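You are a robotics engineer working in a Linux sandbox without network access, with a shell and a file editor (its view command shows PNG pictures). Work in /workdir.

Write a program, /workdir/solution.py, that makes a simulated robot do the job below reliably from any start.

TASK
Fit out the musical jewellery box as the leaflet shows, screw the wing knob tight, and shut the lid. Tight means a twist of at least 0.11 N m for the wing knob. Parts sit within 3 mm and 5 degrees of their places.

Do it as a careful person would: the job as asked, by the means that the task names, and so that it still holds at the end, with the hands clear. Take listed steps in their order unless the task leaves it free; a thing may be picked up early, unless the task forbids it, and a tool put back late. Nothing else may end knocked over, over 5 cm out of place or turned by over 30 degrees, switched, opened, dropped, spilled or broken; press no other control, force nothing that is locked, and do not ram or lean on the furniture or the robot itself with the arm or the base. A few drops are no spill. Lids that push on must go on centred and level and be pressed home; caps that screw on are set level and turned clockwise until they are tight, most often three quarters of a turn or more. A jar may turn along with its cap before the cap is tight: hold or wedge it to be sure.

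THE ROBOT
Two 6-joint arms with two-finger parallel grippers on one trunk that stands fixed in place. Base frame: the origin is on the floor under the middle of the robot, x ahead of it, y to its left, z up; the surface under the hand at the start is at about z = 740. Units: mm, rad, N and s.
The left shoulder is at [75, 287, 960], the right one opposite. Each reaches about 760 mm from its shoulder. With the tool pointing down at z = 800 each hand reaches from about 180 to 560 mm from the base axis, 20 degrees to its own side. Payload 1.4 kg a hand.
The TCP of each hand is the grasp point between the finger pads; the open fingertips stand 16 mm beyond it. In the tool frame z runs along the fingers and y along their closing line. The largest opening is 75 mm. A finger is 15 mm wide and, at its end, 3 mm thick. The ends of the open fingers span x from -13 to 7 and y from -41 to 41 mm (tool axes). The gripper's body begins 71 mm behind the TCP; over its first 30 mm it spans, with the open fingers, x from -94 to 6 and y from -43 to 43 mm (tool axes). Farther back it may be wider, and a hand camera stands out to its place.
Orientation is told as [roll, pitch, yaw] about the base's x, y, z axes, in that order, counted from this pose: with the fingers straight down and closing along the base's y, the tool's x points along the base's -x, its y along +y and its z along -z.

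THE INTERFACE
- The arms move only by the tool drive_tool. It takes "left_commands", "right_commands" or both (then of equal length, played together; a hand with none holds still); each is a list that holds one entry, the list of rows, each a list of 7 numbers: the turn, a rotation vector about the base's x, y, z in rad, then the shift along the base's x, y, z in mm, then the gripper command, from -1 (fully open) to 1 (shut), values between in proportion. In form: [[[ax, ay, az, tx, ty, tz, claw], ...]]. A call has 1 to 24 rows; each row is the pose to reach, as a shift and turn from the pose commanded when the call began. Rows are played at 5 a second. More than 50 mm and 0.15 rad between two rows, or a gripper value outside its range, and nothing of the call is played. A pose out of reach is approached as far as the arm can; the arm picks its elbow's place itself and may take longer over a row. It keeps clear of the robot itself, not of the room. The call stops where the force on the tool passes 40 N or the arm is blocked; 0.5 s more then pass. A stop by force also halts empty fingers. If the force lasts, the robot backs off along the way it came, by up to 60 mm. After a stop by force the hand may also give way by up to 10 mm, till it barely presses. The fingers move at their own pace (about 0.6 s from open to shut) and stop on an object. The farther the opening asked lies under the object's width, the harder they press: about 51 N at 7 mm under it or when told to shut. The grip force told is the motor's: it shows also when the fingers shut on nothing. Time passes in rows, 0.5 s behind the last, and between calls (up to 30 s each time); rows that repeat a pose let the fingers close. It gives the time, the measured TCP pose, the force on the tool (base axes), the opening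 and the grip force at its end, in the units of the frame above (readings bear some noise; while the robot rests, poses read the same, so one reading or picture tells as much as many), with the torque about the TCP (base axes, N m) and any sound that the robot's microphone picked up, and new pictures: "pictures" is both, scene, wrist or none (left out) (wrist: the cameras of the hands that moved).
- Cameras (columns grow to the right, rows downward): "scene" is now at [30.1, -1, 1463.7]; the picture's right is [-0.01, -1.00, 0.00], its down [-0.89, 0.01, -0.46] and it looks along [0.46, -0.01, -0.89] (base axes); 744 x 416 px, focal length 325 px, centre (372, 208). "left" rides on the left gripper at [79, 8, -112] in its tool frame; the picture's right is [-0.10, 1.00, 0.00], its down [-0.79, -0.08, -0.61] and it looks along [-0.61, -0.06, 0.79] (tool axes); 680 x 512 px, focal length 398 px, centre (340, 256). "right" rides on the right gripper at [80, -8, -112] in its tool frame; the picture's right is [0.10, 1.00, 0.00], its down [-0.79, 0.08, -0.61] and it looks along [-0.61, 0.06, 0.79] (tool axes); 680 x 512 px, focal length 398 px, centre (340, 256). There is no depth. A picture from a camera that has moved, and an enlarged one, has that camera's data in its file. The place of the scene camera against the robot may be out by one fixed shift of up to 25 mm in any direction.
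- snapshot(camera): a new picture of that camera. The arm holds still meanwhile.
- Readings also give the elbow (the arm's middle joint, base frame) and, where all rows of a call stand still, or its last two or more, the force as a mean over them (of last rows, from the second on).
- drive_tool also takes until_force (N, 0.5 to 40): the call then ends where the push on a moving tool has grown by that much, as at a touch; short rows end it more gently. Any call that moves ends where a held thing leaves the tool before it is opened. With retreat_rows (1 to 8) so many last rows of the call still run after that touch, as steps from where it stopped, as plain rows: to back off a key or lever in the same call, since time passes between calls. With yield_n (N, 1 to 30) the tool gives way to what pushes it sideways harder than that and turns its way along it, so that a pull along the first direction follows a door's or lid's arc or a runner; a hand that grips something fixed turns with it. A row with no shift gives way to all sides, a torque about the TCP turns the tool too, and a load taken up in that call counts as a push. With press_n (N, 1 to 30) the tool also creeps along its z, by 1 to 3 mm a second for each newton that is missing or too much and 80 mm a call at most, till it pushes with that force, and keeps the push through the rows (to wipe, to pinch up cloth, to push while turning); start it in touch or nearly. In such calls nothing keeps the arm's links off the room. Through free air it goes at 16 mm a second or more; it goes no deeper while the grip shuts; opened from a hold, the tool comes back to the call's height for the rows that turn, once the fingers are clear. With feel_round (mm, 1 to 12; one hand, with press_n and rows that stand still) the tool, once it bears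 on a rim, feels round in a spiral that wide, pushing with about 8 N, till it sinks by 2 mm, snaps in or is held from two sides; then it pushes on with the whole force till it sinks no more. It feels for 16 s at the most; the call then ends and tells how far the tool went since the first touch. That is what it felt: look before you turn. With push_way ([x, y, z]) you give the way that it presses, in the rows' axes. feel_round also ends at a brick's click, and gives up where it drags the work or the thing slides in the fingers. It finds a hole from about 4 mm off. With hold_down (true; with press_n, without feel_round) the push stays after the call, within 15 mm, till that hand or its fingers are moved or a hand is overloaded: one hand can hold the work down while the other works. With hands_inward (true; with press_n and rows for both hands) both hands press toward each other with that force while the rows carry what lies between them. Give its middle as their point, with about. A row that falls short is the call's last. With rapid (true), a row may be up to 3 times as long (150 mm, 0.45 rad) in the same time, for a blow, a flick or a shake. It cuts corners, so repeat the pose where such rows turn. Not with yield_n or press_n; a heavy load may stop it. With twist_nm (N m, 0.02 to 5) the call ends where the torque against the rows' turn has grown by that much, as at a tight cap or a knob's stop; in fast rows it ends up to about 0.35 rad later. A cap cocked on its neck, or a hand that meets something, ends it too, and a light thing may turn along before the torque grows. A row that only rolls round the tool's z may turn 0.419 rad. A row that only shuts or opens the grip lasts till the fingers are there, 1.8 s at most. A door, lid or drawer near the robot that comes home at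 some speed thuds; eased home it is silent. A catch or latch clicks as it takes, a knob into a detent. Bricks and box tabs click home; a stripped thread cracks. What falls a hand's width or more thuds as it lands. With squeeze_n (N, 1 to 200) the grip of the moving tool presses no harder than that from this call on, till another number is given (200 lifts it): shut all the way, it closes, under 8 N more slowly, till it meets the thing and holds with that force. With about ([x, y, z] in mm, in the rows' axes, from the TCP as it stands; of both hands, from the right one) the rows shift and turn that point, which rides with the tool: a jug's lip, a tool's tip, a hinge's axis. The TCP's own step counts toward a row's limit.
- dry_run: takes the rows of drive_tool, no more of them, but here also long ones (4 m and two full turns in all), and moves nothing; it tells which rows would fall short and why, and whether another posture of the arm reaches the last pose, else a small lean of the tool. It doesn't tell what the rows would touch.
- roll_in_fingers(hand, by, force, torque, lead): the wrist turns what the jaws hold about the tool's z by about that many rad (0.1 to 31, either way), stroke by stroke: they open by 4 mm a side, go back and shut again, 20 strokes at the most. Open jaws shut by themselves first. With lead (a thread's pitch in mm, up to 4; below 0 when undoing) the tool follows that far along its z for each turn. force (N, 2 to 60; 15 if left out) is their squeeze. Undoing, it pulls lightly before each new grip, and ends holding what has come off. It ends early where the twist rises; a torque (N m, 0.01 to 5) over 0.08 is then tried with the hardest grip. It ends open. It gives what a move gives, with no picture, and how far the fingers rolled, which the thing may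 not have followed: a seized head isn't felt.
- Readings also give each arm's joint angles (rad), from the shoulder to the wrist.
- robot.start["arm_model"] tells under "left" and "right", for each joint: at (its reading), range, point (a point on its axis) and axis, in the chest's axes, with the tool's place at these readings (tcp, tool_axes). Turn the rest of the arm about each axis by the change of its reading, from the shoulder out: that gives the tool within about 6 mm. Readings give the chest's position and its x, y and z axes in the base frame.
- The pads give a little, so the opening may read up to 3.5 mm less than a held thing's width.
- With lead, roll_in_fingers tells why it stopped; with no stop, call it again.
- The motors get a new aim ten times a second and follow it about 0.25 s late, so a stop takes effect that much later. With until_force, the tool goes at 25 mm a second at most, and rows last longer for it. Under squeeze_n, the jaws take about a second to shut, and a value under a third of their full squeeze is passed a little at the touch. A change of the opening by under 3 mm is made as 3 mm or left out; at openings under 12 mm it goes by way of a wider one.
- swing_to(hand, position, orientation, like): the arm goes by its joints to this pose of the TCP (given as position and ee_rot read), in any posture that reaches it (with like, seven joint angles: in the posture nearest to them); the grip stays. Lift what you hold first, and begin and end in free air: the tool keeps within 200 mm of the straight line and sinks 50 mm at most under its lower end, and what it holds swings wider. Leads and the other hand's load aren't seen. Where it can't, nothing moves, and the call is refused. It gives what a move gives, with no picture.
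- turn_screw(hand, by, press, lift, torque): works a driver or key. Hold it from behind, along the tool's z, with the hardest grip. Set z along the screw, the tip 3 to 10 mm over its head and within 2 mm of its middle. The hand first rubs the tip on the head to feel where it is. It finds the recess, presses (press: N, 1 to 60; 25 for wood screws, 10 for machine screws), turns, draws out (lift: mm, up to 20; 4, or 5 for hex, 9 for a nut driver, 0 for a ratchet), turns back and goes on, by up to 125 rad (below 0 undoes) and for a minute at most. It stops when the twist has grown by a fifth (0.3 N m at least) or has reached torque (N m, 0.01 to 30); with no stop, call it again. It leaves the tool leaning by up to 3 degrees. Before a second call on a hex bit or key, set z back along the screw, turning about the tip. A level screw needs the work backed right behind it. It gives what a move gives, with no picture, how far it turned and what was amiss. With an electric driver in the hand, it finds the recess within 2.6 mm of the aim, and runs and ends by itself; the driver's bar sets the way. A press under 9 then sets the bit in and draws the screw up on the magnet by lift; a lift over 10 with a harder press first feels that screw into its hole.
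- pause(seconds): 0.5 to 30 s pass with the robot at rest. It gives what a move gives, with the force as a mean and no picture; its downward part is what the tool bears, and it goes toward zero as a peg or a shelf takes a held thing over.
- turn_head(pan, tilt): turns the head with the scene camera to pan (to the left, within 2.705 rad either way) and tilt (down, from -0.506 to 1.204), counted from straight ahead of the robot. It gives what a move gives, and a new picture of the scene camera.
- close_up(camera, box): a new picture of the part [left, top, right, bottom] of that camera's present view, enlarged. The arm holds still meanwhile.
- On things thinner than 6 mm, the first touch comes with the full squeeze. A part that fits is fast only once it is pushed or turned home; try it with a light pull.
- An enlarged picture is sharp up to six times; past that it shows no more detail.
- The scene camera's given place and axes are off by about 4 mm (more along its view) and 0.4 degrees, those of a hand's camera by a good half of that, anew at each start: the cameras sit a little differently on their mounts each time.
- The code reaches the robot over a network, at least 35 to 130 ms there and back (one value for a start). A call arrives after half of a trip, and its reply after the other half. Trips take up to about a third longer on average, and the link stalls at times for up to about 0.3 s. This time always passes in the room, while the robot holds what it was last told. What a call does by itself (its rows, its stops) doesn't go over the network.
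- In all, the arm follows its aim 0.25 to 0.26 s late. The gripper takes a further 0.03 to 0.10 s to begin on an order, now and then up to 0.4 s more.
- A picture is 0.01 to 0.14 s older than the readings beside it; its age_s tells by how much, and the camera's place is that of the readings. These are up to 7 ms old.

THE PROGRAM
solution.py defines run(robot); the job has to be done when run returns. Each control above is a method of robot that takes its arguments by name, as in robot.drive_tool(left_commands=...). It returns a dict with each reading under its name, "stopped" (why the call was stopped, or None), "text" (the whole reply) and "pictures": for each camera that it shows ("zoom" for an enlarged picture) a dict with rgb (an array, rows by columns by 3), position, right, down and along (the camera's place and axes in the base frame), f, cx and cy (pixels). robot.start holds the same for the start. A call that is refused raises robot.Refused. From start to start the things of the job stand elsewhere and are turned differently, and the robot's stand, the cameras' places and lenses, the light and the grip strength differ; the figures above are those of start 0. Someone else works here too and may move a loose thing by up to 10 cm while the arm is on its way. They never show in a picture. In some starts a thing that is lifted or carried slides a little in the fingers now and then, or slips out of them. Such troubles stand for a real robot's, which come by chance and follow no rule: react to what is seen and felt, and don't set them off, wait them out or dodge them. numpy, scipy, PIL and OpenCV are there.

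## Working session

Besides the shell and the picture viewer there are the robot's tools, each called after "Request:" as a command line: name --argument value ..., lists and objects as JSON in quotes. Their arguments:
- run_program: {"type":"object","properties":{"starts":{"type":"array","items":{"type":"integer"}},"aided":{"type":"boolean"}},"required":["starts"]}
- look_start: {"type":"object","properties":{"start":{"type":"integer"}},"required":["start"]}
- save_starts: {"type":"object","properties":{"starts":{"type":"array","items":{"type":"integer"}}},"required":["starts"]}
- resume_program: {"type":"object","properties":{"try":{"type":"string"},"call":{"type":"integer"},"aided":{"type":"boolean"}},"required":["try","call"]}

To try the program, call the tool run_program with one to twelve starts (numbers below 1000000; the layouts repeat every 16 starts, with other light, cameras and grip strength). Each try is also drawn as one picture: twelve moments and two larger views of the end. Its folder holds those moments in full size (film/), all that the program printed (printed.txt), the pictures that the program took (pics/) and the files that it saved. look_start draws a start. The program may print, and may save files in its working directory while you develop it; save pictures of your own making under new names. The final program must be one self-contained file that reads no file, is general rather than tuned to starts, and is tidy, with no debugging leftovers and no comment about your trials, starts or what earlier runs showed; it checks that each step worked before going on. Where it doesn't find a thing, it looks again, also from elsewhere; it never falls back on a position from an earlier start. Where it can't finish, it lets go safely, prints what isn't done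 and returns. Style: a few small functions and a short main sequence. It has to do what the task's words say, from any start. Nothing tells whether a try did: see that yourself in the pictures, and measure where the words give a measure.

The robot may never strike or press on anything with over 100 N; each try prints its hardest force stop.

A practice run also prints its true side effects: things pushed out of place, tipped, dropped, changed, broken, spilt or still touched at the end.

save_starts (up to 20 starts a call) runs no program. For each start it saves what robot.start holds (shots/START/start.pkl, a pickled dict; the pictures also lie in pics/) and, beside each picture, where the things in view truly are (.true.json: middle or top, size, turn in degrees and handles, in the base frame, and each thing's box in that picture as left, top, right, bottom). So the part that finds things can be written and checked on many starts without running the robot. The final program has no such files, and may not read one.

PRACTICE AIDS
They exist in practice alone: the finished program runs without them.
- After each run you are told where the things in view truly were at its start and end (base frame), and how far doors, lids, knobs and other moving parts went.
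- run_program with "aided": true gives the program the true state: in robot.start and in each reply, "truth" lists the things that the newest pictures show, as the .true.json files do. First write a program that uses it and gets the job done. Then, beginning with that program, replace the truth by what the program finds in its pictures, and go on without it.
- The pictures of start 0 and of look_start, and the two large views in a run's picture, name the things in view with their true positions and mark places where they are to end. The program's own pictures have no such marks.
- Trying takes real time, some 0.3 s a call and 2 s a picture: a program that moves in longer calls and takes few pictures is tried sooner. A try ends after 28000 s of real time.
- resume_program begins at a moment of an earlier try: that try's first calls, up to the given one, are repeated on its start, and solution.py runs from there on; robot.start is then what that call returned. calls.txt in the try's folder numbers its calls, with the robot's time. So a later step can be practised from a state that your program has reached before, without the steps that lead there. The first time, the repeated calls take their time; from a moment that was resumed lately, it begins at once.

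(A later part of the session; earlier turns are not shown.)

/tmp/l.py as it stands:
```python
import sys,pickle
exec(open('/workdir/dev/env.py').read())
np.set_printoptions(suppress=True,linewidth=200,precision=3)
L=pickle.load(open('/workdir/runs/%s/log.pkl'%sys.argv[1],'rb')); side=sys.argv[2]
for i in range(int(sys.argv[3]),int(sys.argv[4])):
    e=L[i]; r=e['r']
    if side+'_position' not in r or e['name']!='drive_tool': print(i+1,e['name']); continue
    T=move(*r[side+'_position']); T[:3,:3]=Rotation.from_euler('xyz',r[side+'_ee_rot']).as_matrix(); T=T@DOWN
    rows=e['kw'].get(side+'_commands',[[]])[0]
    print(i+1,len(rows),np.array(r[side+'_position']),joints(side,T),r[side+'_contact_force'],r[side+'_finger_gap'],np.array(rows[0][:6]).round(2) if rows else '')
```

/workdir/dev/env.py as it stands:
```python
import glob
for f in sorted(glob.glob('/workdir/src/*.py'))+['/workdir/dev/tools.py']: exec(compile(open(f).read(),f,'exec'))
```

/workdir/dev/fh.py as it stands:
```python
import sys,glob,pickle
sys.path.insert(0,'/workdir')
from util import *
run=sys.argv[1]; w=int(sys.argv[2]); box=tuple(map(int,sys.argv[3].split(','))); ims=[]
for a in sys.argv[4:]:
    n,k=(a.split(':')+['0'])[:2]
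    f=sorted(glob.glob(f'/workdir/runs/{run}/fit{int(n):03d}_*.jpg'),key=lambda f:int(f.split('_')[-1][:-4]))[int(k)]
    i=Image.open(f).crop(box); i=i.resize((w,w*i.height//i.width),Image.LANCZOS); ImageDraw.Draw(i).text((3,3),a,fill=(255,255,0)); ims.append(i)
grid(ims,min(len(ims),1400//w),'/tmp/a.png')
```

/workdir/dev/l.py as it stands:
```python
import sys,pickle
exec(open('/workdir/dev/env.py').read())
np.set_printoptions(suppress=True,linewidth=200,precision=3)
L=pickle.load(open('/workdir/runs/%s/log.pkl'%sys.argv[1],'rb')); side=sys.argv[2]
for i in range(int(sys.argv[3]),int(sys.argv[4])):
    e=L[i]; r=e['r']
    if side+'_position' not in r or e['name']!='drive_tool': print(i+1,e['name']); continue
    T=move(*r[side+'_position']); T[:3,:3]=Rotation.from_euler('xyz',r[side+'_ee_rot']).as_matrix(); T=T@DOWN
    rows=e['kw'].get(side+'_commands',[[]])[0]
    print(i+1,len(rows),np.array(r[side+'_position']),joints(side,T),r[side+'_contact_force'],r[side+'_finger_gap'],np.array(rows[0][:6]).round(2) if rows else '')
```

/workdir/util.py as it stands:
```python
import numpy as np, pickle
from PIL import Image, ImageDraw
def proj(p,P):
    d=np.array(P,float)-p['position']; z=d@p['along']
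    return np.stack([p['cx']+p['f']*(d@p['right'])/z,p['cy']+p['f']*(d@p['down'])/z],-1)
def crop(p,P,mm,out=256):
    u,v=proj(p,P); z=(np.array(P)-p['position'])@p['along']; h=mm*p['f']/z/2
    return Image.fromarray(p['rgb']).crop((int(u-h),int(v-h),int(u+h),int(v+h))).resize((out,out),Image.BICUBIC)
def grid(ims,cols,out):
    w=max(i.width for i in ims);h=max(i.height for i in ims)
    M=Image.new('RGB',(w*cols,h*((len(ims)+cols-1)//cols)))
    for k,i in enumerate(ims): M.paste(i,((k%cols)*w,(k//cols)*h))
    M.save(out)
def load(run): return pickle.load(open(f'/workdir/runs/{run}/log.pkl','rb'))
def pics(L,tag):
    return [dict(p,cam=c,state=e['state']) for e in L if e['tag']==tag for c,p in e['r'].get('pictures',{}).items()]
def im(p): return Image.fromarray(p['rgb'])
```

```bash
cd /workdir && awk '$1>=1220 && $1<=1262' runs/050_start132/notes.txt | cut -c1-120 | tail -18; python3 dev/l.py 050_start132 right 1218 1240 | cut -c1-110; ls runs/050_start132 | grep -E "fit12[23]" | tr '\n' ' '; python3 - <<'E'
import json,glob
for s in range(16):
    for f in sorted(glob.glob(f'/workdir/shots/{s}/pics/*scene.true.json'))[:1]:
        t=json.load(open(f)); t=t['things'] if isinstance(t,dict) else t
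        import numpy as np
        far=sorted(((round(min(np.hypot(x['centre'][0]-60,x['centre'][1]-y) for y in (300,-300))),x['name'][-6:]) for x in t if x['name'] in ('ring roll','earring pad','watch pillow','music movement','wing knob','movement cover')),reverse=True)[:3]
        print(s,far,end='; ')
E
```

```text
1222 1826s sight earring pad 0.61 [-0.2 -1.1 1.0 -0.5 0.3 -0.3]
1224 1828s sight earring pad 0.38 [-0.1 1.9 1.2 -0.1 -0.9 0.5]
1239 1849s seize 0.30 51.80
1239 1849s TROUBLE the fingers missed the earring pad
1252 1859s survey []
1256 1872s learn left 0.71 [1.0 -0.2 -0.8 0.3 -0.2 0.2]
1262 1887s learn right 0.54 [-2.9 -2.6 -3.9 -0.1 0.6 -0.2]
1262 1887s way earring pad inf None
1262 1887s way earring pad inf None
1262 1887s way earring pad inf None
1262 1887s TROUBLE no hand can take the earring pad
1219 24 [ 736.3 -382.1  867.7] [-0.128  1.134  0.798  0.249  1.549  0.021] [-8.7, 1.0, -1.0] 74.9 [ -0.03  -0.
1220 3 [ 754.1 -342.4  848.5] [-0.067  1.223  0.72   0.206  1.557  0.035] [-8.9, 0.0, 0.9] 74.9 [ 0.   -0.02  
1221 4 [ 756.3 -345.1  834. ] [-0.071  1.252  0.725  0.165  1.554  0.033] [-0.2, -0.1, 2.8] 74.9 [ -0.01   0.0
1222 snapshot
1223 6 [ 755.5 -344.4  792.7] [-0.068  1.317  0.761  0.066  1.564  0.033] [1.6, 0.4, 1.2] 74.9 [-0.01  0.    0
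1224 snapshot
1225 4 [ 756.  -343.4  785.6] [-0.066  1.322  0.791  0.015  1.559  0.021] [0.8, -0.1, 1.0] 74.9 [ 0.01 -0.01  
1226 2 [ 753.1 -345.7  779.1] [-0.07   1.327  0.798  0.016  1.561  0.027] [-2.2, 0.8, 0.5] 74.9 [  0.02   0.07
1227 2 [ 754.3 -338.4  779.7] [-0.059  1.328  0.797  0.012  1.563  0.025] [3.4, 0.0, 0.0] 74.9 [ 0.   -0.02  0
1228 3 [ 749.9 -344.5  774. ] [-0.068  1.322  0.825  0.001  1.562  0.025] [-3.8, -0.1, 1.0] 74.9 [ -0.01  -0.0
1229 2 [ 751.5 -343.4  775.1] [-0.066  1.324  0.82  -0.004  1.562  0.025] [0.0, -0.4, 0.1] 74.9 [-0.   -0.07  
1230 2 [ 752.7 -343.3  776.4] [-0.066  1.323  0.824 -0.015  1.562  0.024] [-2.4, -0.4, 0.5] 74.9 [-0.01 -0.1  
1231 2 [ 752.9 -341.5  776.1] [-0.063  1.324  0.823 -0.015  1.563  0.025] [4.6, -0.3, -0.9] 74.9 [-0.01 -0.08 
1232 2 [ 752.5 -343.5  775.7] [-0.066  1.325  0.822 -0.013  1.562  0.024] [2.6, 0.2, 0.1] 74.9 [ 0.01 -0.06  0
1233 2 [ 753.7 -343.3  776.9] [-0.066  1.324  0.826 -0.025  1.562  0.024] [3.8, -0.1, -0.1] 74.9 [-0.   -0.03 
1234 2 [ 752.6 -342.6  776. ] [-0.065  1.322  0.83  -0.022  1.564  0.025] [1.8, 0.7, 0.8] 74.9 [-0.   -0.04  0
1235 2 [ 750.2 -340.7  774. ] [-0.062  1.313  0.854 -0.033  1.562  0.024] [2.9, -0.4, -1.1] 74.9 [ 0.01 -0.08 
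1236 2 [ 744.4 -339.4  765.2] [-0.061  1.311  0.88  -0.036  1.564  0.026] [6.1, -0.3, -0.1] 74.9 [ -0.01  -0.0
1237 3 [ 746.9 -339.9  774.3] [-0.061  1.291  0.899 -0.058  1.563  0.025] [2.7, 0.3, 0.7] 74.9 [ -0.01  -0.08 
1238 1 [ 747.  -339.8  774.6] [-0.061  1.291  0.898 -0.057  1.563  0.025] [3.6, 0.0, -0.1] 74.9 [-0.   -0.02  
1239 1 [ 746.8 -339.7  774.4] [-0.061  1.291  0.9   -0.059  1.565  0.025] [4.7, -0.2, -0.5] 0.3 [0. 0. 0. 0. 0
1240 1 [ 746.7 -339.8  774.3] [-0.061  1.29   0.901 -0.06   1.565  0.025] [4.3, 0.3, -1.0] 12.2 [0. 0. 0. 0. 0
fit1222_227.jpg fit1224_228.jpg fit1224_229.jpg 0 [(564, 'g roll'), (545, 'g roll'), (522, 'ng pad')]; 1 [(481, 'g knob'), (466, 'ng pad'), (347, 'vement')]; 2 [(502, 'g roll'), (496, 'pillow'), (374, 'g roll')]; 3 [(579, 'g roll'), (573, 'g roll'), (470, 'pillow')]; 4 [(721, 'ng pad'), (538, 'pillow'), (529, 'pillow')]; 5 [(392, 'g knob'), (370, 'ng pad'), (352, 'pillow')]; 6 [(528, 'pillow'), (450, ' cover'), (443, 'pillow')]; 7 [(535, 'vement'), (516, 'g knob'), (511, 'pillow')]; 8 [(492, 'g roll'), (465, 'pillow'), (398, 'pillow')]; 9 [(560, 'g roll'), (479, 'ng pad'), (461, 'g knob')]; 10 [(552, 'g roll'), (419, 'pillow'), (398, 'pillow')]; 11 [(566, 'g roll'), (473, ' cover'), (431, 'ng pad')]; 12 [(534, 'pillow'), (504, 'g knob'), (500, 'g roll')]; 13 [(515, 'ng pad'), (417, 'g knob'), (416, 'pillow')]; 14 [(625, 'ng pad'), (553, 'g roll'), (441, 'g roll')]; 15 [(652, 'pillow'), (567, 'g roll'), (540, 'g roll')]; 
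```

```bash
cd /workdir && awk '$1>=1205 && $1<=1222' runs/050_start132/notes.txt | cut -c1-150 | tail -6;  python3 dev/fh.py 050_start132 460 0,0,680,512 1222:0 1224:0 1224:1; for r in runs/04[2-9]*; do grep -H -E "way earring pad" $r/notes.txt | head -1 | awk '$6>9' | cut -c1-150; done
```

```text
1216 1796s CHECKPOINT 9 1216
1216 1796s STEP fit the earring pad
1216 1796s way earring pad inf None
1216 1796s way earring pad inf None
1216 1796s way earring pad 13.90 [('right', 55, 51.8, 75, 0), ('right', 55, 51.8, 67.8, 0)]
1222 1826s sight earring pad 0.61 [-0.2 -1.1 1.0 -0.5 0.3 -0.3]
runs/045_start52/notes.txt:328 499s way earring pad inf None
```

View /tmp/a.png

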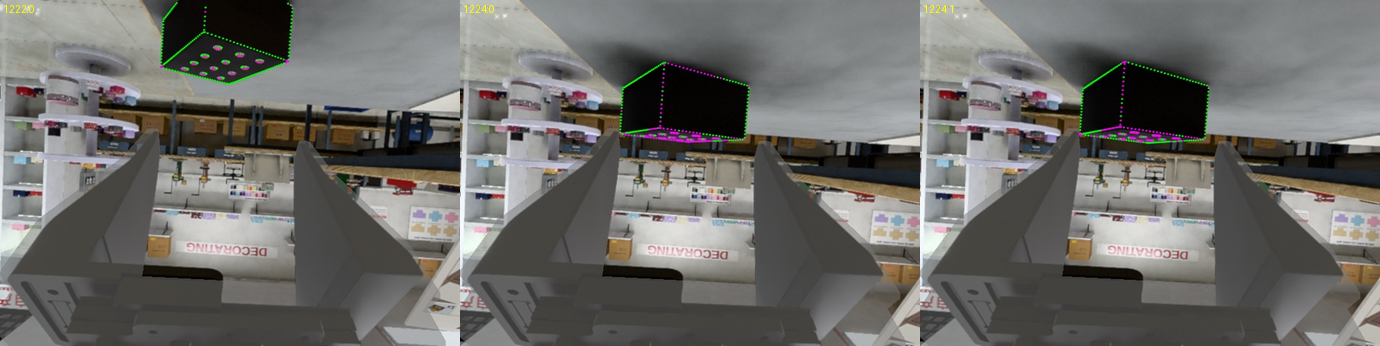

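```bash
cd /workdir && ls *.png 2>/dev/null | head -20; ls runs/00[1-4]*/ | head -40; cat src/b_shape.py | sed -n '45,99p'; sed -n '1,94p' src/c_fit.py
```

```text
runs/002_start1/:
pics

runs/003_start0/:
calls.txt
film
film.png
pics
printed.txt
solution.py

runs/004_start0/:
calls.txt
film
film.png
log.pkl
pics
printed.txt
solution.py

runs/004_start1/:
calls.txt
film
film.png
log.pkl
pics
printed.txt
solution.py

runs/004_start2/:
calls.txt
film
film.png
log.pkl
pics
printed.txt
solution.py

runs/004_start3/:
calls.txt
        self.low, self.high, self.radius = self.corners.min(0), self.corners.max(0), np.hypot(*self.corners[:, :2].T).max()
        first = 0
        for corners in solids:
            hull = ConvexHull(corners)
            self.planes.append(np.unique(hull.equations.round(5), axis=0))
            for i, others in enumerate(hull.neighbors):
                for k, j in enumerate(others):
                    n1, n2 = hull.equations[i, :3], hull.equations[j, :3]
                    if i < j and n1 @ n2 < 0.99999:
                        a, b = np.delete(hull.simplices[i], k)
                        n = max(1, round(norm(corners[b] - corners[a]) / step))
                        rows += [(first + a, first + b, (m + 0.5) / n, *n1, *n2) for m in range(n)]
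            first += len(corners)
        rows = np.array(rows)
        self.ends, self.share = rows[:, :2].astype(int), rows[:, 2:3]
        a, b = self.corners[self.ends[:, 0]], self.corners[self.ends[:, 1]]
        self.points = a + (b - a) * self.share
        self.along = (b - a) / np.linalg.norm(b - a, axis=1, keepdims=True)
        self.n1, self.n2 = rows[:, 3:6], rows[:, 6:9]
        self.sharp = (self.n1 * self.n2).sum(1) < np.cos(crease * DEG)
        touching = sum(((self.points @ p[:, :3].T + p[:, 3]).max(1) < 0.02).astype(int) for p in self.planes)
        self.free = touching < 2

    def hides(self, eye, points, margin=-0.05):
        """Which points lie behind or in the shape, grown by margin, as seen from eye."""
        hidden = np.zeros(len(points), bool)
        for p in self.planes:
            at_eye, at_point = (p[:, :3] @ spots.T + p[:, 3:] - margin for spots in (eye[None], points))
            cross = at_eye / (at_eye - at_point + 1e-12)
            enter = np.where((at_eye > 0) & (at_point <= 0), cross, 0).max(0)
            leave = np.where((at_eye <= 0) & (at_point > 0), cross, 1).min(0)
            hidden |= (enter < leave) & ~((at_eye > 0) & (at_point > 0)).any(0)
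        return hidden

    def distance(self, points):
        """How far the nearest of the points lies outside the shape, up to 12 mm."""
        points = points.T.copy()
        near = points[:, ((points > self.low[:, None] - 12) & (points < self.high[:, None] + 12)).all(0)]
        return min(12, *((p[:, :3] @ near + p[:, 3:]).max(0).min() for p in self.planes)) if near.size else 12

    def edges(self, eye):
        """The numbers of the edge points that show from eye."""
        sight = eye - self.points
        f1, f2 = (sight * self.n1).sum(1) > 0, (sight * self.n2).sum(1) > 0
        found = np.flatnonzero(self.free & ((f1 != f2) | (self.sharp & f1)))
        return found[~self.hides(eye, self.points[found])]


@cache
def squashed(shape, axis, ratio):
    return Shape([solid * np.where(np.arange(3) == axis, max(ratio, 0.5), 1) for solid in shape.solids], shape.step, shape.crease)


def joined(*placed, step=3.0):
    return Shape([apply(T, solid) for shape, T in placed for solid in shape.solids], step)


# ---------------------------------------------------------------- fitting shapes to pictures

class View:
    """A picture and the pose of its camera."""

    def __init__(self, picture):
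        self.rgb, self.f = picture['rgb'], picture['f']
        self.centre = np.array([picture['cx'], picture['cy']]) - 0.5
        self.size = np.array(self.rgb.shape[1::-1])
        self.pose = move(*picture['position'])
        self.pose[:3, :3] = Rotation.from_matrix(np.c_[picture['right'], picture['down'], picture['along']]).as_matrix()
        self.tone = cv2.GaussianBlur(np.log(self.rgb.astype(np.float32) + 20), (0, 0), 0.7)
        self.blockers, self.mask = [], np.ones(self.rgb.shape[:2], bool)

    @property
    def eye(self):
        return self.pose[:3, 3]

    def project(self, points):
        p = apply(inv(self.pose), points)
        return self.centre + self.f * p[..., :2] / np.maximum(p[..., 2:], 1)

    def on_level(self, pixels, z):
        rays = np.c_[(np.reshape(pixels, (-1, 2)) - self.centre) / self.f, np.ones(np.size(pixels) // 2)]
        rays = rays @ self.pose[:3, :3].T
        return self.eye + rays * (z - self.eye[2]) / rays[:, 2:]

    def shows(self, points, border=4):
        uv = self.project(points)
        seen = ((uv > border) & (uv < self.size - 1 - border)).all(1) & ((points - self.eye) @ self.pose[:3, 2] > 20)
        seen[seen] = self.mask[tuple(uv[seen].astype(int).T[::-1])]
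        for shape, T, margin in self.blockers:
            seen[seen] = ~shape.hides(apply(inv(T), self.eye), apply(inv(T), points[seen]), margin)
        return seen

    def silhouette(self, shape, T):
        covered = np.zeros(self.mask.shape, np.uint8)
        for solid in shape.solids:
            cv2.fillConvexPoly(covered, cv2.convexHull(self.project(apply(T, solid)).astype(np.int32)), 1)
        return covered > 0

    def sample(self, uv):
        uv = uv.astype(np.float32)
        return cv2.remap(self.tone, uv[..., 0], uv[..., 1], cv2.INTER_LINEAR, borderMode=cv2.BORDER_REPLICATE)


def contrast(step):
    """How much two neighbouring tones differ; a change of hue counts more than one of brightness."""
    grey = step.mean(-1, keepdims=True)
    return np.sqrt(grey[..., 0] ** 2 + 3 * ((step - grey) ** 2).sum(-1))


def outline(view, shape, T):
    """The edge points of a posed shape that the view shows: numbers, places, pixels and outward unit normals."""
    index = shape.edges(apply(inv(T), view.eye))
    index = index[view.shows(apply(T, shape.points[index]))]
    points = apply(T, shape.points[index])
    uv = view.project(points)
    tangent, outward = (view.project(points + 0.1 * way[index] @ T[:3, :3].T) - uv for way in (shape.along, shape.n1 + shape.n2))
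    normal = tangent[:, ::-1] * (1, -1) / (np.linalg.norm(tangent, axis=1, keepdims=True) + 1e-9)
    return index, points, uv, np.copysign(1, (normal * outward).sum(1, keepdims=True)) * normal


def rarity(normal):
    """Weights, of mean one, that give the few edges in an odd direction their say."""
    sector = np.round(np.arctan2(normal[:, 1], normal[:, 0]) * 8 / np.pi).astype(int) % 8
    counts = np.bincount(sector, minlength=8)
    weight = (counts + np.roll(counts, 1) + np.roll(counts, -1) + 0.03 * len(normal))[sector] ** -0.7
    return sector, weight / weight.mean()


def edge_profiles(view, uv, normal, reach):
    """Edge strength, from 0 to 1, at whole pixels along each normal."""
    offsets = np.arange(-reach - 2, reach + 3)
    line = uv[:, None] + offsets[:, None] * normal[:, None]
    side = (normal[:, ::-1] * (1, -1))[:, None]
    tones = [view.sample(line + k * side) for k in (-1.5, 0, 1.5)]
    mean = sum(tones) / 3
    across = contrast(mean[:, 2:] - mean[:, :-2]) / 2
    along = contrast(tones[2] - tones[0])[:, 1:-1] / 3
    strength = np.maximum(across - 0.8 * along - 0.006, 0)
    return strength / (strength + 0.03), across


def match_edges(view, uv, normal, reach):
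    """For each point, the offset along its normal to the likeliest edge, and how sure that edge is."""
    strength, across = edge_profiles(view, uv, normal, reach)
    peak = (across[:, 1:-1] >= across[:, 2:]) & (across[:, 1:-1] > across[:, :-2])
    offsets = np.arange(-reach, reach + 1)
    merit = peak * strength[:, 1:-1] * np.exp(-0.5 * (offsets / (0.7 * reach)) ** 2)
    best, rows = merit.argmax(1), np.arange(len(uv))
    a, b, c = (across[rows, best + k] for k in range(3))
```

```bash
cd /workdir && wc -l src/*.py dev/*.py && cat src/a_geom.py src/b_shape.py src/c_fit.py
```

```text
    72 src/a_geom.py
    99 src/b_shape.py
   188 src/c_fit.py
    77 src/d_models.py
    62 src/e_arm.py
   109 src/e_kit.py
   231 src/f_hand.py
   191 src/g_find.py
    76 src/h_plan.py
   232 src/i_bench.py
   462 src/j_moves.py
    92 src/k_knob.py
   267 src/l_lid.py
    82 src/m_main.py
     2 dev/_blob.py
     2 dev/_lid.py
     2 dev/_six.py
     1 dev/_soft.py
    26 dev/aims.py
     4 dev/an2.py
    34 dev/base0.py
    14 dev/base1.py
     3 dev/blob.py
    32 dev/c_box.py
    15 dev/c_box2.py
    22 dev/c_err.py
    44 dev/c_grip.py
    33 dev/c_parts.py
     9 dev/ckb.py
    16 dev/dp.py
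     9 dev/dq.py
    29 dev/e1.py
    41 dev/e10.py
    20 dev/e11.py
    25 dev/e12.py
    12 dev/e13.py
     6 dev/e14.py
    31 dev/e15.py
    18 dev/e16.py
    21 dev/e17.py
    15 dev/e18.py
    37 dev/e19.py
    28 dev/e2.py
    30 dev/e3.py
    41 dev/e4.py
     9 dev/e5.py
    29 dev/e6.py
    29 dev/e7.py
    16 dev/e8.py
    41 dev/e9.py
    12 dev/ed.py
     2 dev/env.py
    17 dev/f.py
     7 dev/fake.py
     9 dev/fg.py
     9 dev/fh.py
    27 dev/jl.py
    14 dev/kin0.py
    20 dev/kin1.py
    19 dev/kn.py
    10 dev/l.py
    28 dev/layouts.py
    87 dev/link.py
     9 dev/mk.py
    16 dev/p.py
    21 dev/pitch.py
    13 dev/pk.py
    14 dev/plot.py
     9 dev/rf.py
    18 dev/slips.py
     9 dev/strip.py
    11 dev/sv.py
    12 dev/th.py
    54 dev/tools.py
     8 dev/tr.py
    22 dev/tt.py
    12 dev/undef.py
    12 dev/x1.py
  3487 total
from dataclasses import dataclass, replace
from functools import cache, partial
from itertools import islice, pairwise, product, takewhile

import cv2
import numpy as np
from scipy import ndimage
from scipy.spatial import ConvexHull
from scipy.spatial.distance import cdist
from scipy.spatial.transform import Rotation

TABLE = 740.0
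DEG = np.pi / 180
BOTH = (1, -1)


# ---------------------------------------------------------------- poses

def move(x=0.0, y=0.0, z=0.0):
    T = np.eye(4)
    T[:3, 3] = x, y, z
    return T


def turn(axis, angle):
    i, j = {'x': (1, 2), 'y': (2, 0), 'z': (0, 1)}[axis]
    T = np.eye(4)
    T[i, i] = T[j, j] = np.cos(angle)
    T[j, i], T[i, j] = np.sin(angle), -np.sin(angle)
    return T


def inv(T):
    M = np.eye(4)
    M[:3, :3], M[:3, 3] = T[:3, :3].T, -T[:3, :3].T @ T[:3, 3]
    return M


def apply(T, points):
    return np.asarray(points, float) @ T[:3, :3].T + T[:3, 3]


def nudge(T, d):
    """T shifted by d[:3] and turned about its own origin by d[3:], both in the outer axes."""
    M = T.copy()
    M[:3, :3] = Rotation.from_rotvec(d[3:]).as_matrix() @ T[:3, :3]
    M[:3, 3] += d[:3]
    return M


def between(A, B):
    """The nudge that takes A to B."""
    return np.r_[B[:3, 3] - A[:3, 3], Rotation.from_matrix(B[:3, :3] @ A[:3, :3].T).as_rotvec()]


def raised(T, height):
    return move(z=height) @ T


def heading(T):
    return np.arctan2(T[1, 0], T[0, 0])


def flat(x, y, yaw, z=TABLE):
    return move(x, y, z) @ turn('z', yaw)


def norm(v):
    return float(np.linalg.norm(v))


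DOWN = turn('y', np.pi)


# ---------------------------------------------------------------- shapes

def block(x0, x1, y0, y1, z0, z1):
    return np.array([(x, y, z) for x in (x0, x1) for y in (y0, y1) for z in (z0, z1)], float)


def lathe(profile, x=0.0, y=0.0, sides=24):
    """An upright round body from (radius, height) pairs."""
    a = np.arange(sides) * 2 * np.pi / sides
    return np.array([(x + r * np.cos(t), y + r * np.sin(t), z) for r, z in profile for t in a])


def slab(length, width, radius, profile, sides=4):
    """A body with a rounded oblong plan from (inset, height) pairs."""
    points = []
    for k, (sx, sy) in enumerate(((1, 1), (-1, 1), (-1, -1), (1, -1))):
        for a in (k + np.linspace(0, 1, sides + 1)) * np.pi / 2:
            points += [(sx * (length / 2 - radius) + (radius - inset) * np.cos(a),
                        sy * (width / 2 - radius) + (radius - inset) * np.sin(a), z) for inset, z in profile]
    return np.array(points)


def disc(radius, x, y, z, sides=16):
    """A hole or a dot, of which only the rim matters."""
    return lathe([(radius, z), (radius, z + 0.05)], x, y, sides)


def plank(corners, thickness=5.1):
    return np.array([(x, y, z) for x, z in corners for y in (-thickness / 2, thickness / 2)])


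def rounding(radius, z, way):
    """The (inset, height) pairs of a rounded top (way 1) or bottom (way -1)."""
    return [(radius * (1 - np.cos(a)), z - way * radius * (1 - np.sin(a))) for a in np.linspace(0, np.pi / 2, 4)]


class Shape:
    """A union of convex solids, with points spread along their edges."""

    def __init__(self, solids, step=2.0, crease=35):
        self.solids, self.step, self.crease, self.planes, rows = solids, step, crease, [], []
        self.corners = np.vstack(solids)
        self.low, self.high, self.radius = self.corners.min(0), self.corners.max(0), np.hypot(*self.corners[:, :2].T).max()
        first = 0
        for corners in solids:
            hull = ConvexHull(corners)
            self.planes.append(np.unique(hull.equations.round(5), axis=0))
            for i, others in enumerate(hull.neighbors):
                for k, j in enumerate(others):
                    n1, n2 = hull.equations[i, :3], hull.equations[j, :3]
                    if i < j and n1 @ n2 < 0.99999:
                        a, b = np.delete(hull.simplices[i], k)
                        n = max(1, round(norm(corners[b] - corners[a]) / step))
                        rows += [(first + a, first + b, (m + 0.5) / n, *n1, *n2) for m in range(n)]
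            first += len(corners)
        rows = np.array(rows)
        self.ends, self.share = rows[:, :2].astype(int), rows[:, 2:3]
        a, b = self.corners[self.ends[:, 0]], self.corners[self.ends[:, 1]]
        self.points = a + (b - a) * self.share
        self.along = (b - a) / np.linalg.norm(b - a, axis=1, keepdims=True)
        self.n1, self.n2 = rows[:, 3:6], rows[:, 6:9]
        self.sharp = (self.n1 * self.n2).sum(1) < np.cos(crease * DEG)
        touching = sum(((self.points @ p[:, :3].T + p[:, 3]).max(1) < 0.02).astype(int) for p in self.planes)
        self.free = touching < 2

    def hides(self, eye, points, margin=-0.05):
        """Which points lie behind or in the shape, grown by margin, as seen from eye."""
        hidden = np.zeros(len(points), bool)
        for p in self.planes:
            at_eye, at_point = (p[:, :3] @ spots.T + p[:, 3:] - margin for spots in (eye[None], points))
            cross = at_eye / (at_eye - at_point + 1e-12)
            enter = np.where((at_eye > 0) & (at_point <= 0), cross, 0).max(0)
            leave = np.where((at_eye <= 0) & (at_point > 0), cross, 1).min(0)
            hidden |= (enter < leave) & ~((at_eye > 0) & (at_point > 0)).any(0)
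        return hidden

    def distance(self, points):
        """How far the nearest of the points lies outside the shape, up to 12 mm."""
        points = points.T.copy()
        near = points[:, ((points > self.low[:, None] - 12) & (points < self.high[:, None] + 12)).all(0)]
        return min(12, *((p[:, :3] @ near + p[:, 3:]).max(0).min() for p in self.planes)) if near.size else 12

    def edges(self, eye):
        """The numbers of the edge points that show from eye."""
        sight = eye - self.points
        f1, f2 = (sight * self.n1).sum(1) > 0, (sight * self.n2).sum(1) > 0
        found = np.flatnonzero(self.free & ((f1 != f2) | (self.sharp & f1)))
        return found[~self.hides(eye, self.points[found])]


@cache
def squashed(shape, axis, ratio):
    return Shape([solid * np.where(np.arange(3) == axis, max(ratio, 0.5), 1) for solid in shape.solids], shape.step, shape.crease)


def joined(*placed, step=3.0):
    return Shape([apply(T, solid) for shape, T in placed for solid in shape.solids], step)


# ---------------------------------------------------------------- fitting shapes to pictures

class View:
    """A picture and the pose of its camera."""

    def __init__(self, picture):
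        self.rgb, self.f = picture['rgb'], picture['f']
        self.centre = np.array([picture['cx'], picture['cy']]) - 0.5
        self.size = np.array(self.rgb.shape[1::-1])
        self.pose = move(*picture['position'])
        self.pose[:3, :3] = Rotation.from_matrix(np.c_[picture['right'], picture['down'], picture['along']]).as_matrix()
        self.tone = cv2.GaussianBlur(np.log(self.rgb.astype(np.float32) + 20), (0, 0), 0.7)
        self.blockers, self.mask = [], np.ones(self.rgb.shape[:2], bool)

    @property
    def eye(self):
        return self.pose[:3, 3]

    def project(self, points):
        p = apply(inv(self.pose), points)
        return self.centre + self.f * p[..., :2] / np.maximum(p[..., 2:], 1)

    def on_level(self, pixels, z):
        rays = np.c_[(np.reshape(pixels, (-1, 2)) - self.centre) / self.f, np.ones(np.size(pixels) // 2)]
        rays = rays @ self.pose[:3, :3].T
        return self.eye + rays * (z - self.eye[2]) / rays[:, 2:]

    def shows(self, points, border=4):
        uv = self.project(points)
        seen = ((uv > border) & (uv < self.size - 1 - border)).all(1) & ((points - self.eye) @ self.pose[:3, 2] > 20)
        seen[seen] = self.mask[tuple(uv[seen].astype(int).T[::-1])]
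        for shape, T, margin in self.blockers:
            seen[seen] = ~shape.hides(apply(inv(T), self.eye), apply(inv(T), points[seen]), margin)
        return seen

    def silhouette(self, shape, T):
        covered = np.zeros(self.mask.shape, np.uint8)
        for solid in shape.solids:
            cv2.fillConvexPoly(covered, cv2.convexHull(self.project(apply(T, solid)).astype(np.int32)), 1)
        return covered > 0

    def sample(self, uv):
        uv = uv.astype(np.float32)
        return cv2.remap(self.tone, uv[..., 0], uv[..., 1], cv2.INTER_LINEAR, borderMode=cv2.BORDER_REPLICATE)


def contrast(step):
    """How much two neighbouring tones differ; a change of hue counts more than one of brightness."""
    grey = step.mean(-1, keepdims=True)
    return np.sqrt(grey[..., 0] ** 2 + 3 * ((step - grey) ** 2).sum(-1))


def outline(view, shape, T):
    """The edge points of a posed shape that the view shows: numbers, places, pixels and outward unit normals."""
    index = shape.edges(apply(inv(T), view.eye))
    index = index[view.shows(apply(T, shape.points[index]))]
    points = apply(T, shape.points[index])
    uv = view.project(points)
    tangent, outward = (view.project(points + 0.1 * way[index] @ T[:3, :3].T) - uv for way in (shape.along, shape.n1 + shape.n2))
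    normal = tangent[:, ::-1] * (1, -1) / (np.linalg.norm(tangent, axis=1, keepdims=True) + 1e-9)
    return index, points, uv, np.copysign(1, (normal * outward).sum(1, keepdims=True)) * normal


def rarity(normal):
    """Weights, of mean one, that give the few edges in an odd direction their say."""
    sector = np.round(np.arctan2(normal[:, 1], normal[:, 0]) * 8 / np.pi).astype(int) % 8
    counts = np.bincount(sector, minlength=8)
    weight = (counts + np.roll(counts, 1) + np.roll(counts, -1) + 0.03 * len(normal))[sector] ** -0.7
    return sector, weight / weight.mean()


def edge_profiles(view, uv, normal, reach):
    """Edge strength, from 0 to 1, at whole pixels along each normal."""
    offsets = np.arange(-reach - 2, reach + 3)
    line = uv[:, None] + offsets[:, None] * normal[:, None]
    side = (normal[:, ::-1] * (1, -1))[:, None]
    tones = [view.sample(line + k * side) for k in (-1.5, 0, 1.5)]
    mean = sum(tones) / 3
    across = contrast(mean[:, 2:] - mean[:, :-2]) / 2
    along = contrast(tones[2] - tones[0])[:, 1:-1] / 3
    strength = np.maximum(across - 0.8 * along - 0.006, 0)
    return strength / (strength + 0.03), across


def match_edges(view, uv, normal, reach):
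    """For each point, the offset along its normal to the likeliest edge, and how sure that edge is."""
    strength, across = edge_profiles(view, uv, normal, reach)
    peak = (across[:, 1:-1] >= across[:, 2:]) & (across[:, 1:-1] > across[:, :-2])
    offsets = np.arange(-reach, reach + 1)
    merit = peak * strength[:, 1:-1] * np.exp(-0.5 * (offsets / (0.7 * reach)) ** 2)
    best, rows = merit.argmax(1), np.arange(len(uv))
    a, b, c = (across[rows, best + k] for k in range(3))
    fine = np.clip(0.5 * (a - c) / (a - 2 * b + c - 1e-9), -0.5, 0.5)
    return offsets[best] + fine, (peak * strength[:, 1:-1])[rows, best]


def refine(views, shape, T, spread, reaches=(10, 6, 4, 3, 2), prior=None):
    """Draws a posed shape onto the edges in the views.

    spread is the prior's doubt in mm and rad and, where a seventh is given, the pixels by which blur may swell the outline.
    Gives the pose, the share of its outline that is borne out, and the pose's information matrix."""
    prior = T if prior is None else prior
    belief = np.diag(1 / np.r_[spread, 1e-4][:7] ** 2)
    support, information = 0.0, belief
    for reach in reaches:
        rows, offsets, sure = [], [], []
        for view in views:
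            _, points, uv, normal = outline(view, shape, T)
            if len(uv):
                offset, weight = match_edges(view, uv, normal, reach)
                local = apply(inv(view.pose), points)
                slope = np.c_[normal, -(normal * local[:, :2]).sum(1) / local[:, 2]] * view.f / local[:, 2:]
                slope = slope @ view.pose[:3, :3].T
                rows.append(np.c_[slope, np.cross(points - T[:3, 3], slope), np.ones(len(uv))])
                offsets.append(offset)
                sure.append(weight * rarity(normal)[1])
        if sum(map(len, rows)) < 10:
            return T, 0.0, belief[:6, :6]
        rows, offsets, sure = np.vstack(rows), np.concatenate(offsets), np.concatenate(sure)
        d, back = np.zeros(7), np.r_[between(T, prior), 0]
        for scale in reach * np.array([0.7, 0.45, 0.3, 0.22]):
            weight = sure / (1 + ((offsets - rows @ d) / scale) ** 2) ** 2 / max(1.0, 2 * scale) ** 2
            information = belief + rows.T @ (rows * weight[:, None])
            d = np.linalg.solve(information, rows.T @ (weight * offsets) + belief @ back)
        support = float(np.mean(sure * np.exp(-0.5 * (offsets - rows @ d) ** 2)))
        T = nudge(T, d[:6])
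    return T, support, information[:6, :6]


def slide_onto(view, shape, T, reach, turns=(0.0,), grain=1.2, keep=3):
    """The best few poses among those that are T slid across the view and turned about the vertical."""
    poses = [nudge(T, np.array([0, 0, 0, 0, 0, angle])) for angle in turns]
    drawn = [(M, *outline(view, shape, M)[1:]) for M in poses]
    drawn = [item for item in drawn if len(item[1]) > 10]
    if not drawn:
        return []
    scale = view.f / np.mean([apply(inv(view.pose), points)[:, 2].mean() for _, points, _, _ in drawn])
    cell = max(1.0, grain * scale)
    n = int(np.ceil(reach * scale / cell))
    spanned = np.vstack([uv for _, _, uv, _ in drawn])
    corner = spanned.min(0) - (n + 2) * cell
    grid = corner + cell * np.moveaxis(np.indices((np.ptp(spanned, axis=0) / cell).astype(int) + 2 * n + 6), 0, -1)
    grid = grid.transpose(1, 0, 2).astype(np.float32)
    tone = cv2.remap(cv2.GaussianBlur(view.tone, (0, 0), 0.45 * cell), grid, None, cv2.INTER_LINEAR)
    seen = ndimage.minimum_filter(cv2.remap(view.mask.astype(np.uint8), grid, None, cv2.INTER_NEAREST), 5) > 0
    gy, gx = np.gradient(tone, axis=(0, 1))
    slopes = np.array([contrast(gx * np.cos(a) + gy * np.sin(a)) for a in np.arange(8) * np.pi / 8])
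    maps = np.maximum(slopes - np.roll(slopes, 4, 0) - 0.006, 0)
    maps = np.where(seen, maps / (maps + 0.04), 0.2).astype(np.float32)
    windows = np.lib.stride_tricks.sliding_window_view(maps, (2 * n + 1, 2 * n + 1), (1, 2))
    found = []
    for M, _, uv, normal in drawn:
        thin = 1 + len(uv) // 300
        col, row = (np.round((uv[::thin] - corner) / cell).astype(int) - n).T
        sector, weight = rarity(normal[::thin])
        score = np.average(windows[sector, row, col], axis=0, weights=weight)
        for r, c in np.argwhere((score == ndimage.maximum_filter(score, 5)) & (score > 0.75 * score.max())):
            found.append((score[r, c], move(*view.pose[:3, :2] @ (c - n, r - n) * cell / scale) @ M))
    return [M for _, M in sorted(found, key=lambda item: -item[0])[:keep]]


def locate(view, shape, T, spread, reach, variants=((0,) * 6,)):
    """The best fit of a shape within reach mm of T, or of T nudged by one of the variants, and its support."""
    def best(guesses):
        rough = sorted((refine([view], shape, M, spread, (9, 6, 4), T) for M in guesses), key=lambda fit: -fit[1])
        return max((refine([view], shape, M, spread, (4, 3, 2, 2), T) for M, _, _ in rough[:3]), key=lambda fit: fit[1])

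    grain = max(0.8, shape.radius / 60)
    starts = [nudge(T, np.array(d)) for d in variants]
    fit = best([T] + [M for start in starts for M in slide_onto(view, shape, start, reach, grain=grain, keep=2)])
    for _ in range(3):
        rival = best(neighbours(view, shape, fit[0], fit[2])) if fit[1] else fit
        if rival[1] < fit[1] + 0.01:
            break
        fit = rival
    return fit[:2]


def neighbours(view, shape, T, information):
    """Poses that put the outline some pixels away, since a fit may have caught on an edge next to the right one."""
    _, points, uv, normal = outline(view, shape, T)
    units = np.array([1, 1, 1, *[1 / shape.radius] * 3])
    for way in np.linalg.eigh(information * units * units[:, None])[1].T * units:
        moved = view.project(apply(nudge(T, way) @ inv(T), points)) - uv
        size = min(1 / (np.sqrt(np.mean((moved * normal).sum(1) ** 2)) + 1e-6), 0.012 * shape.radius + 0.2)
        yield from (nudge(T, pixels * size * way) for pixels in (-12, -5, 5, 12))
```

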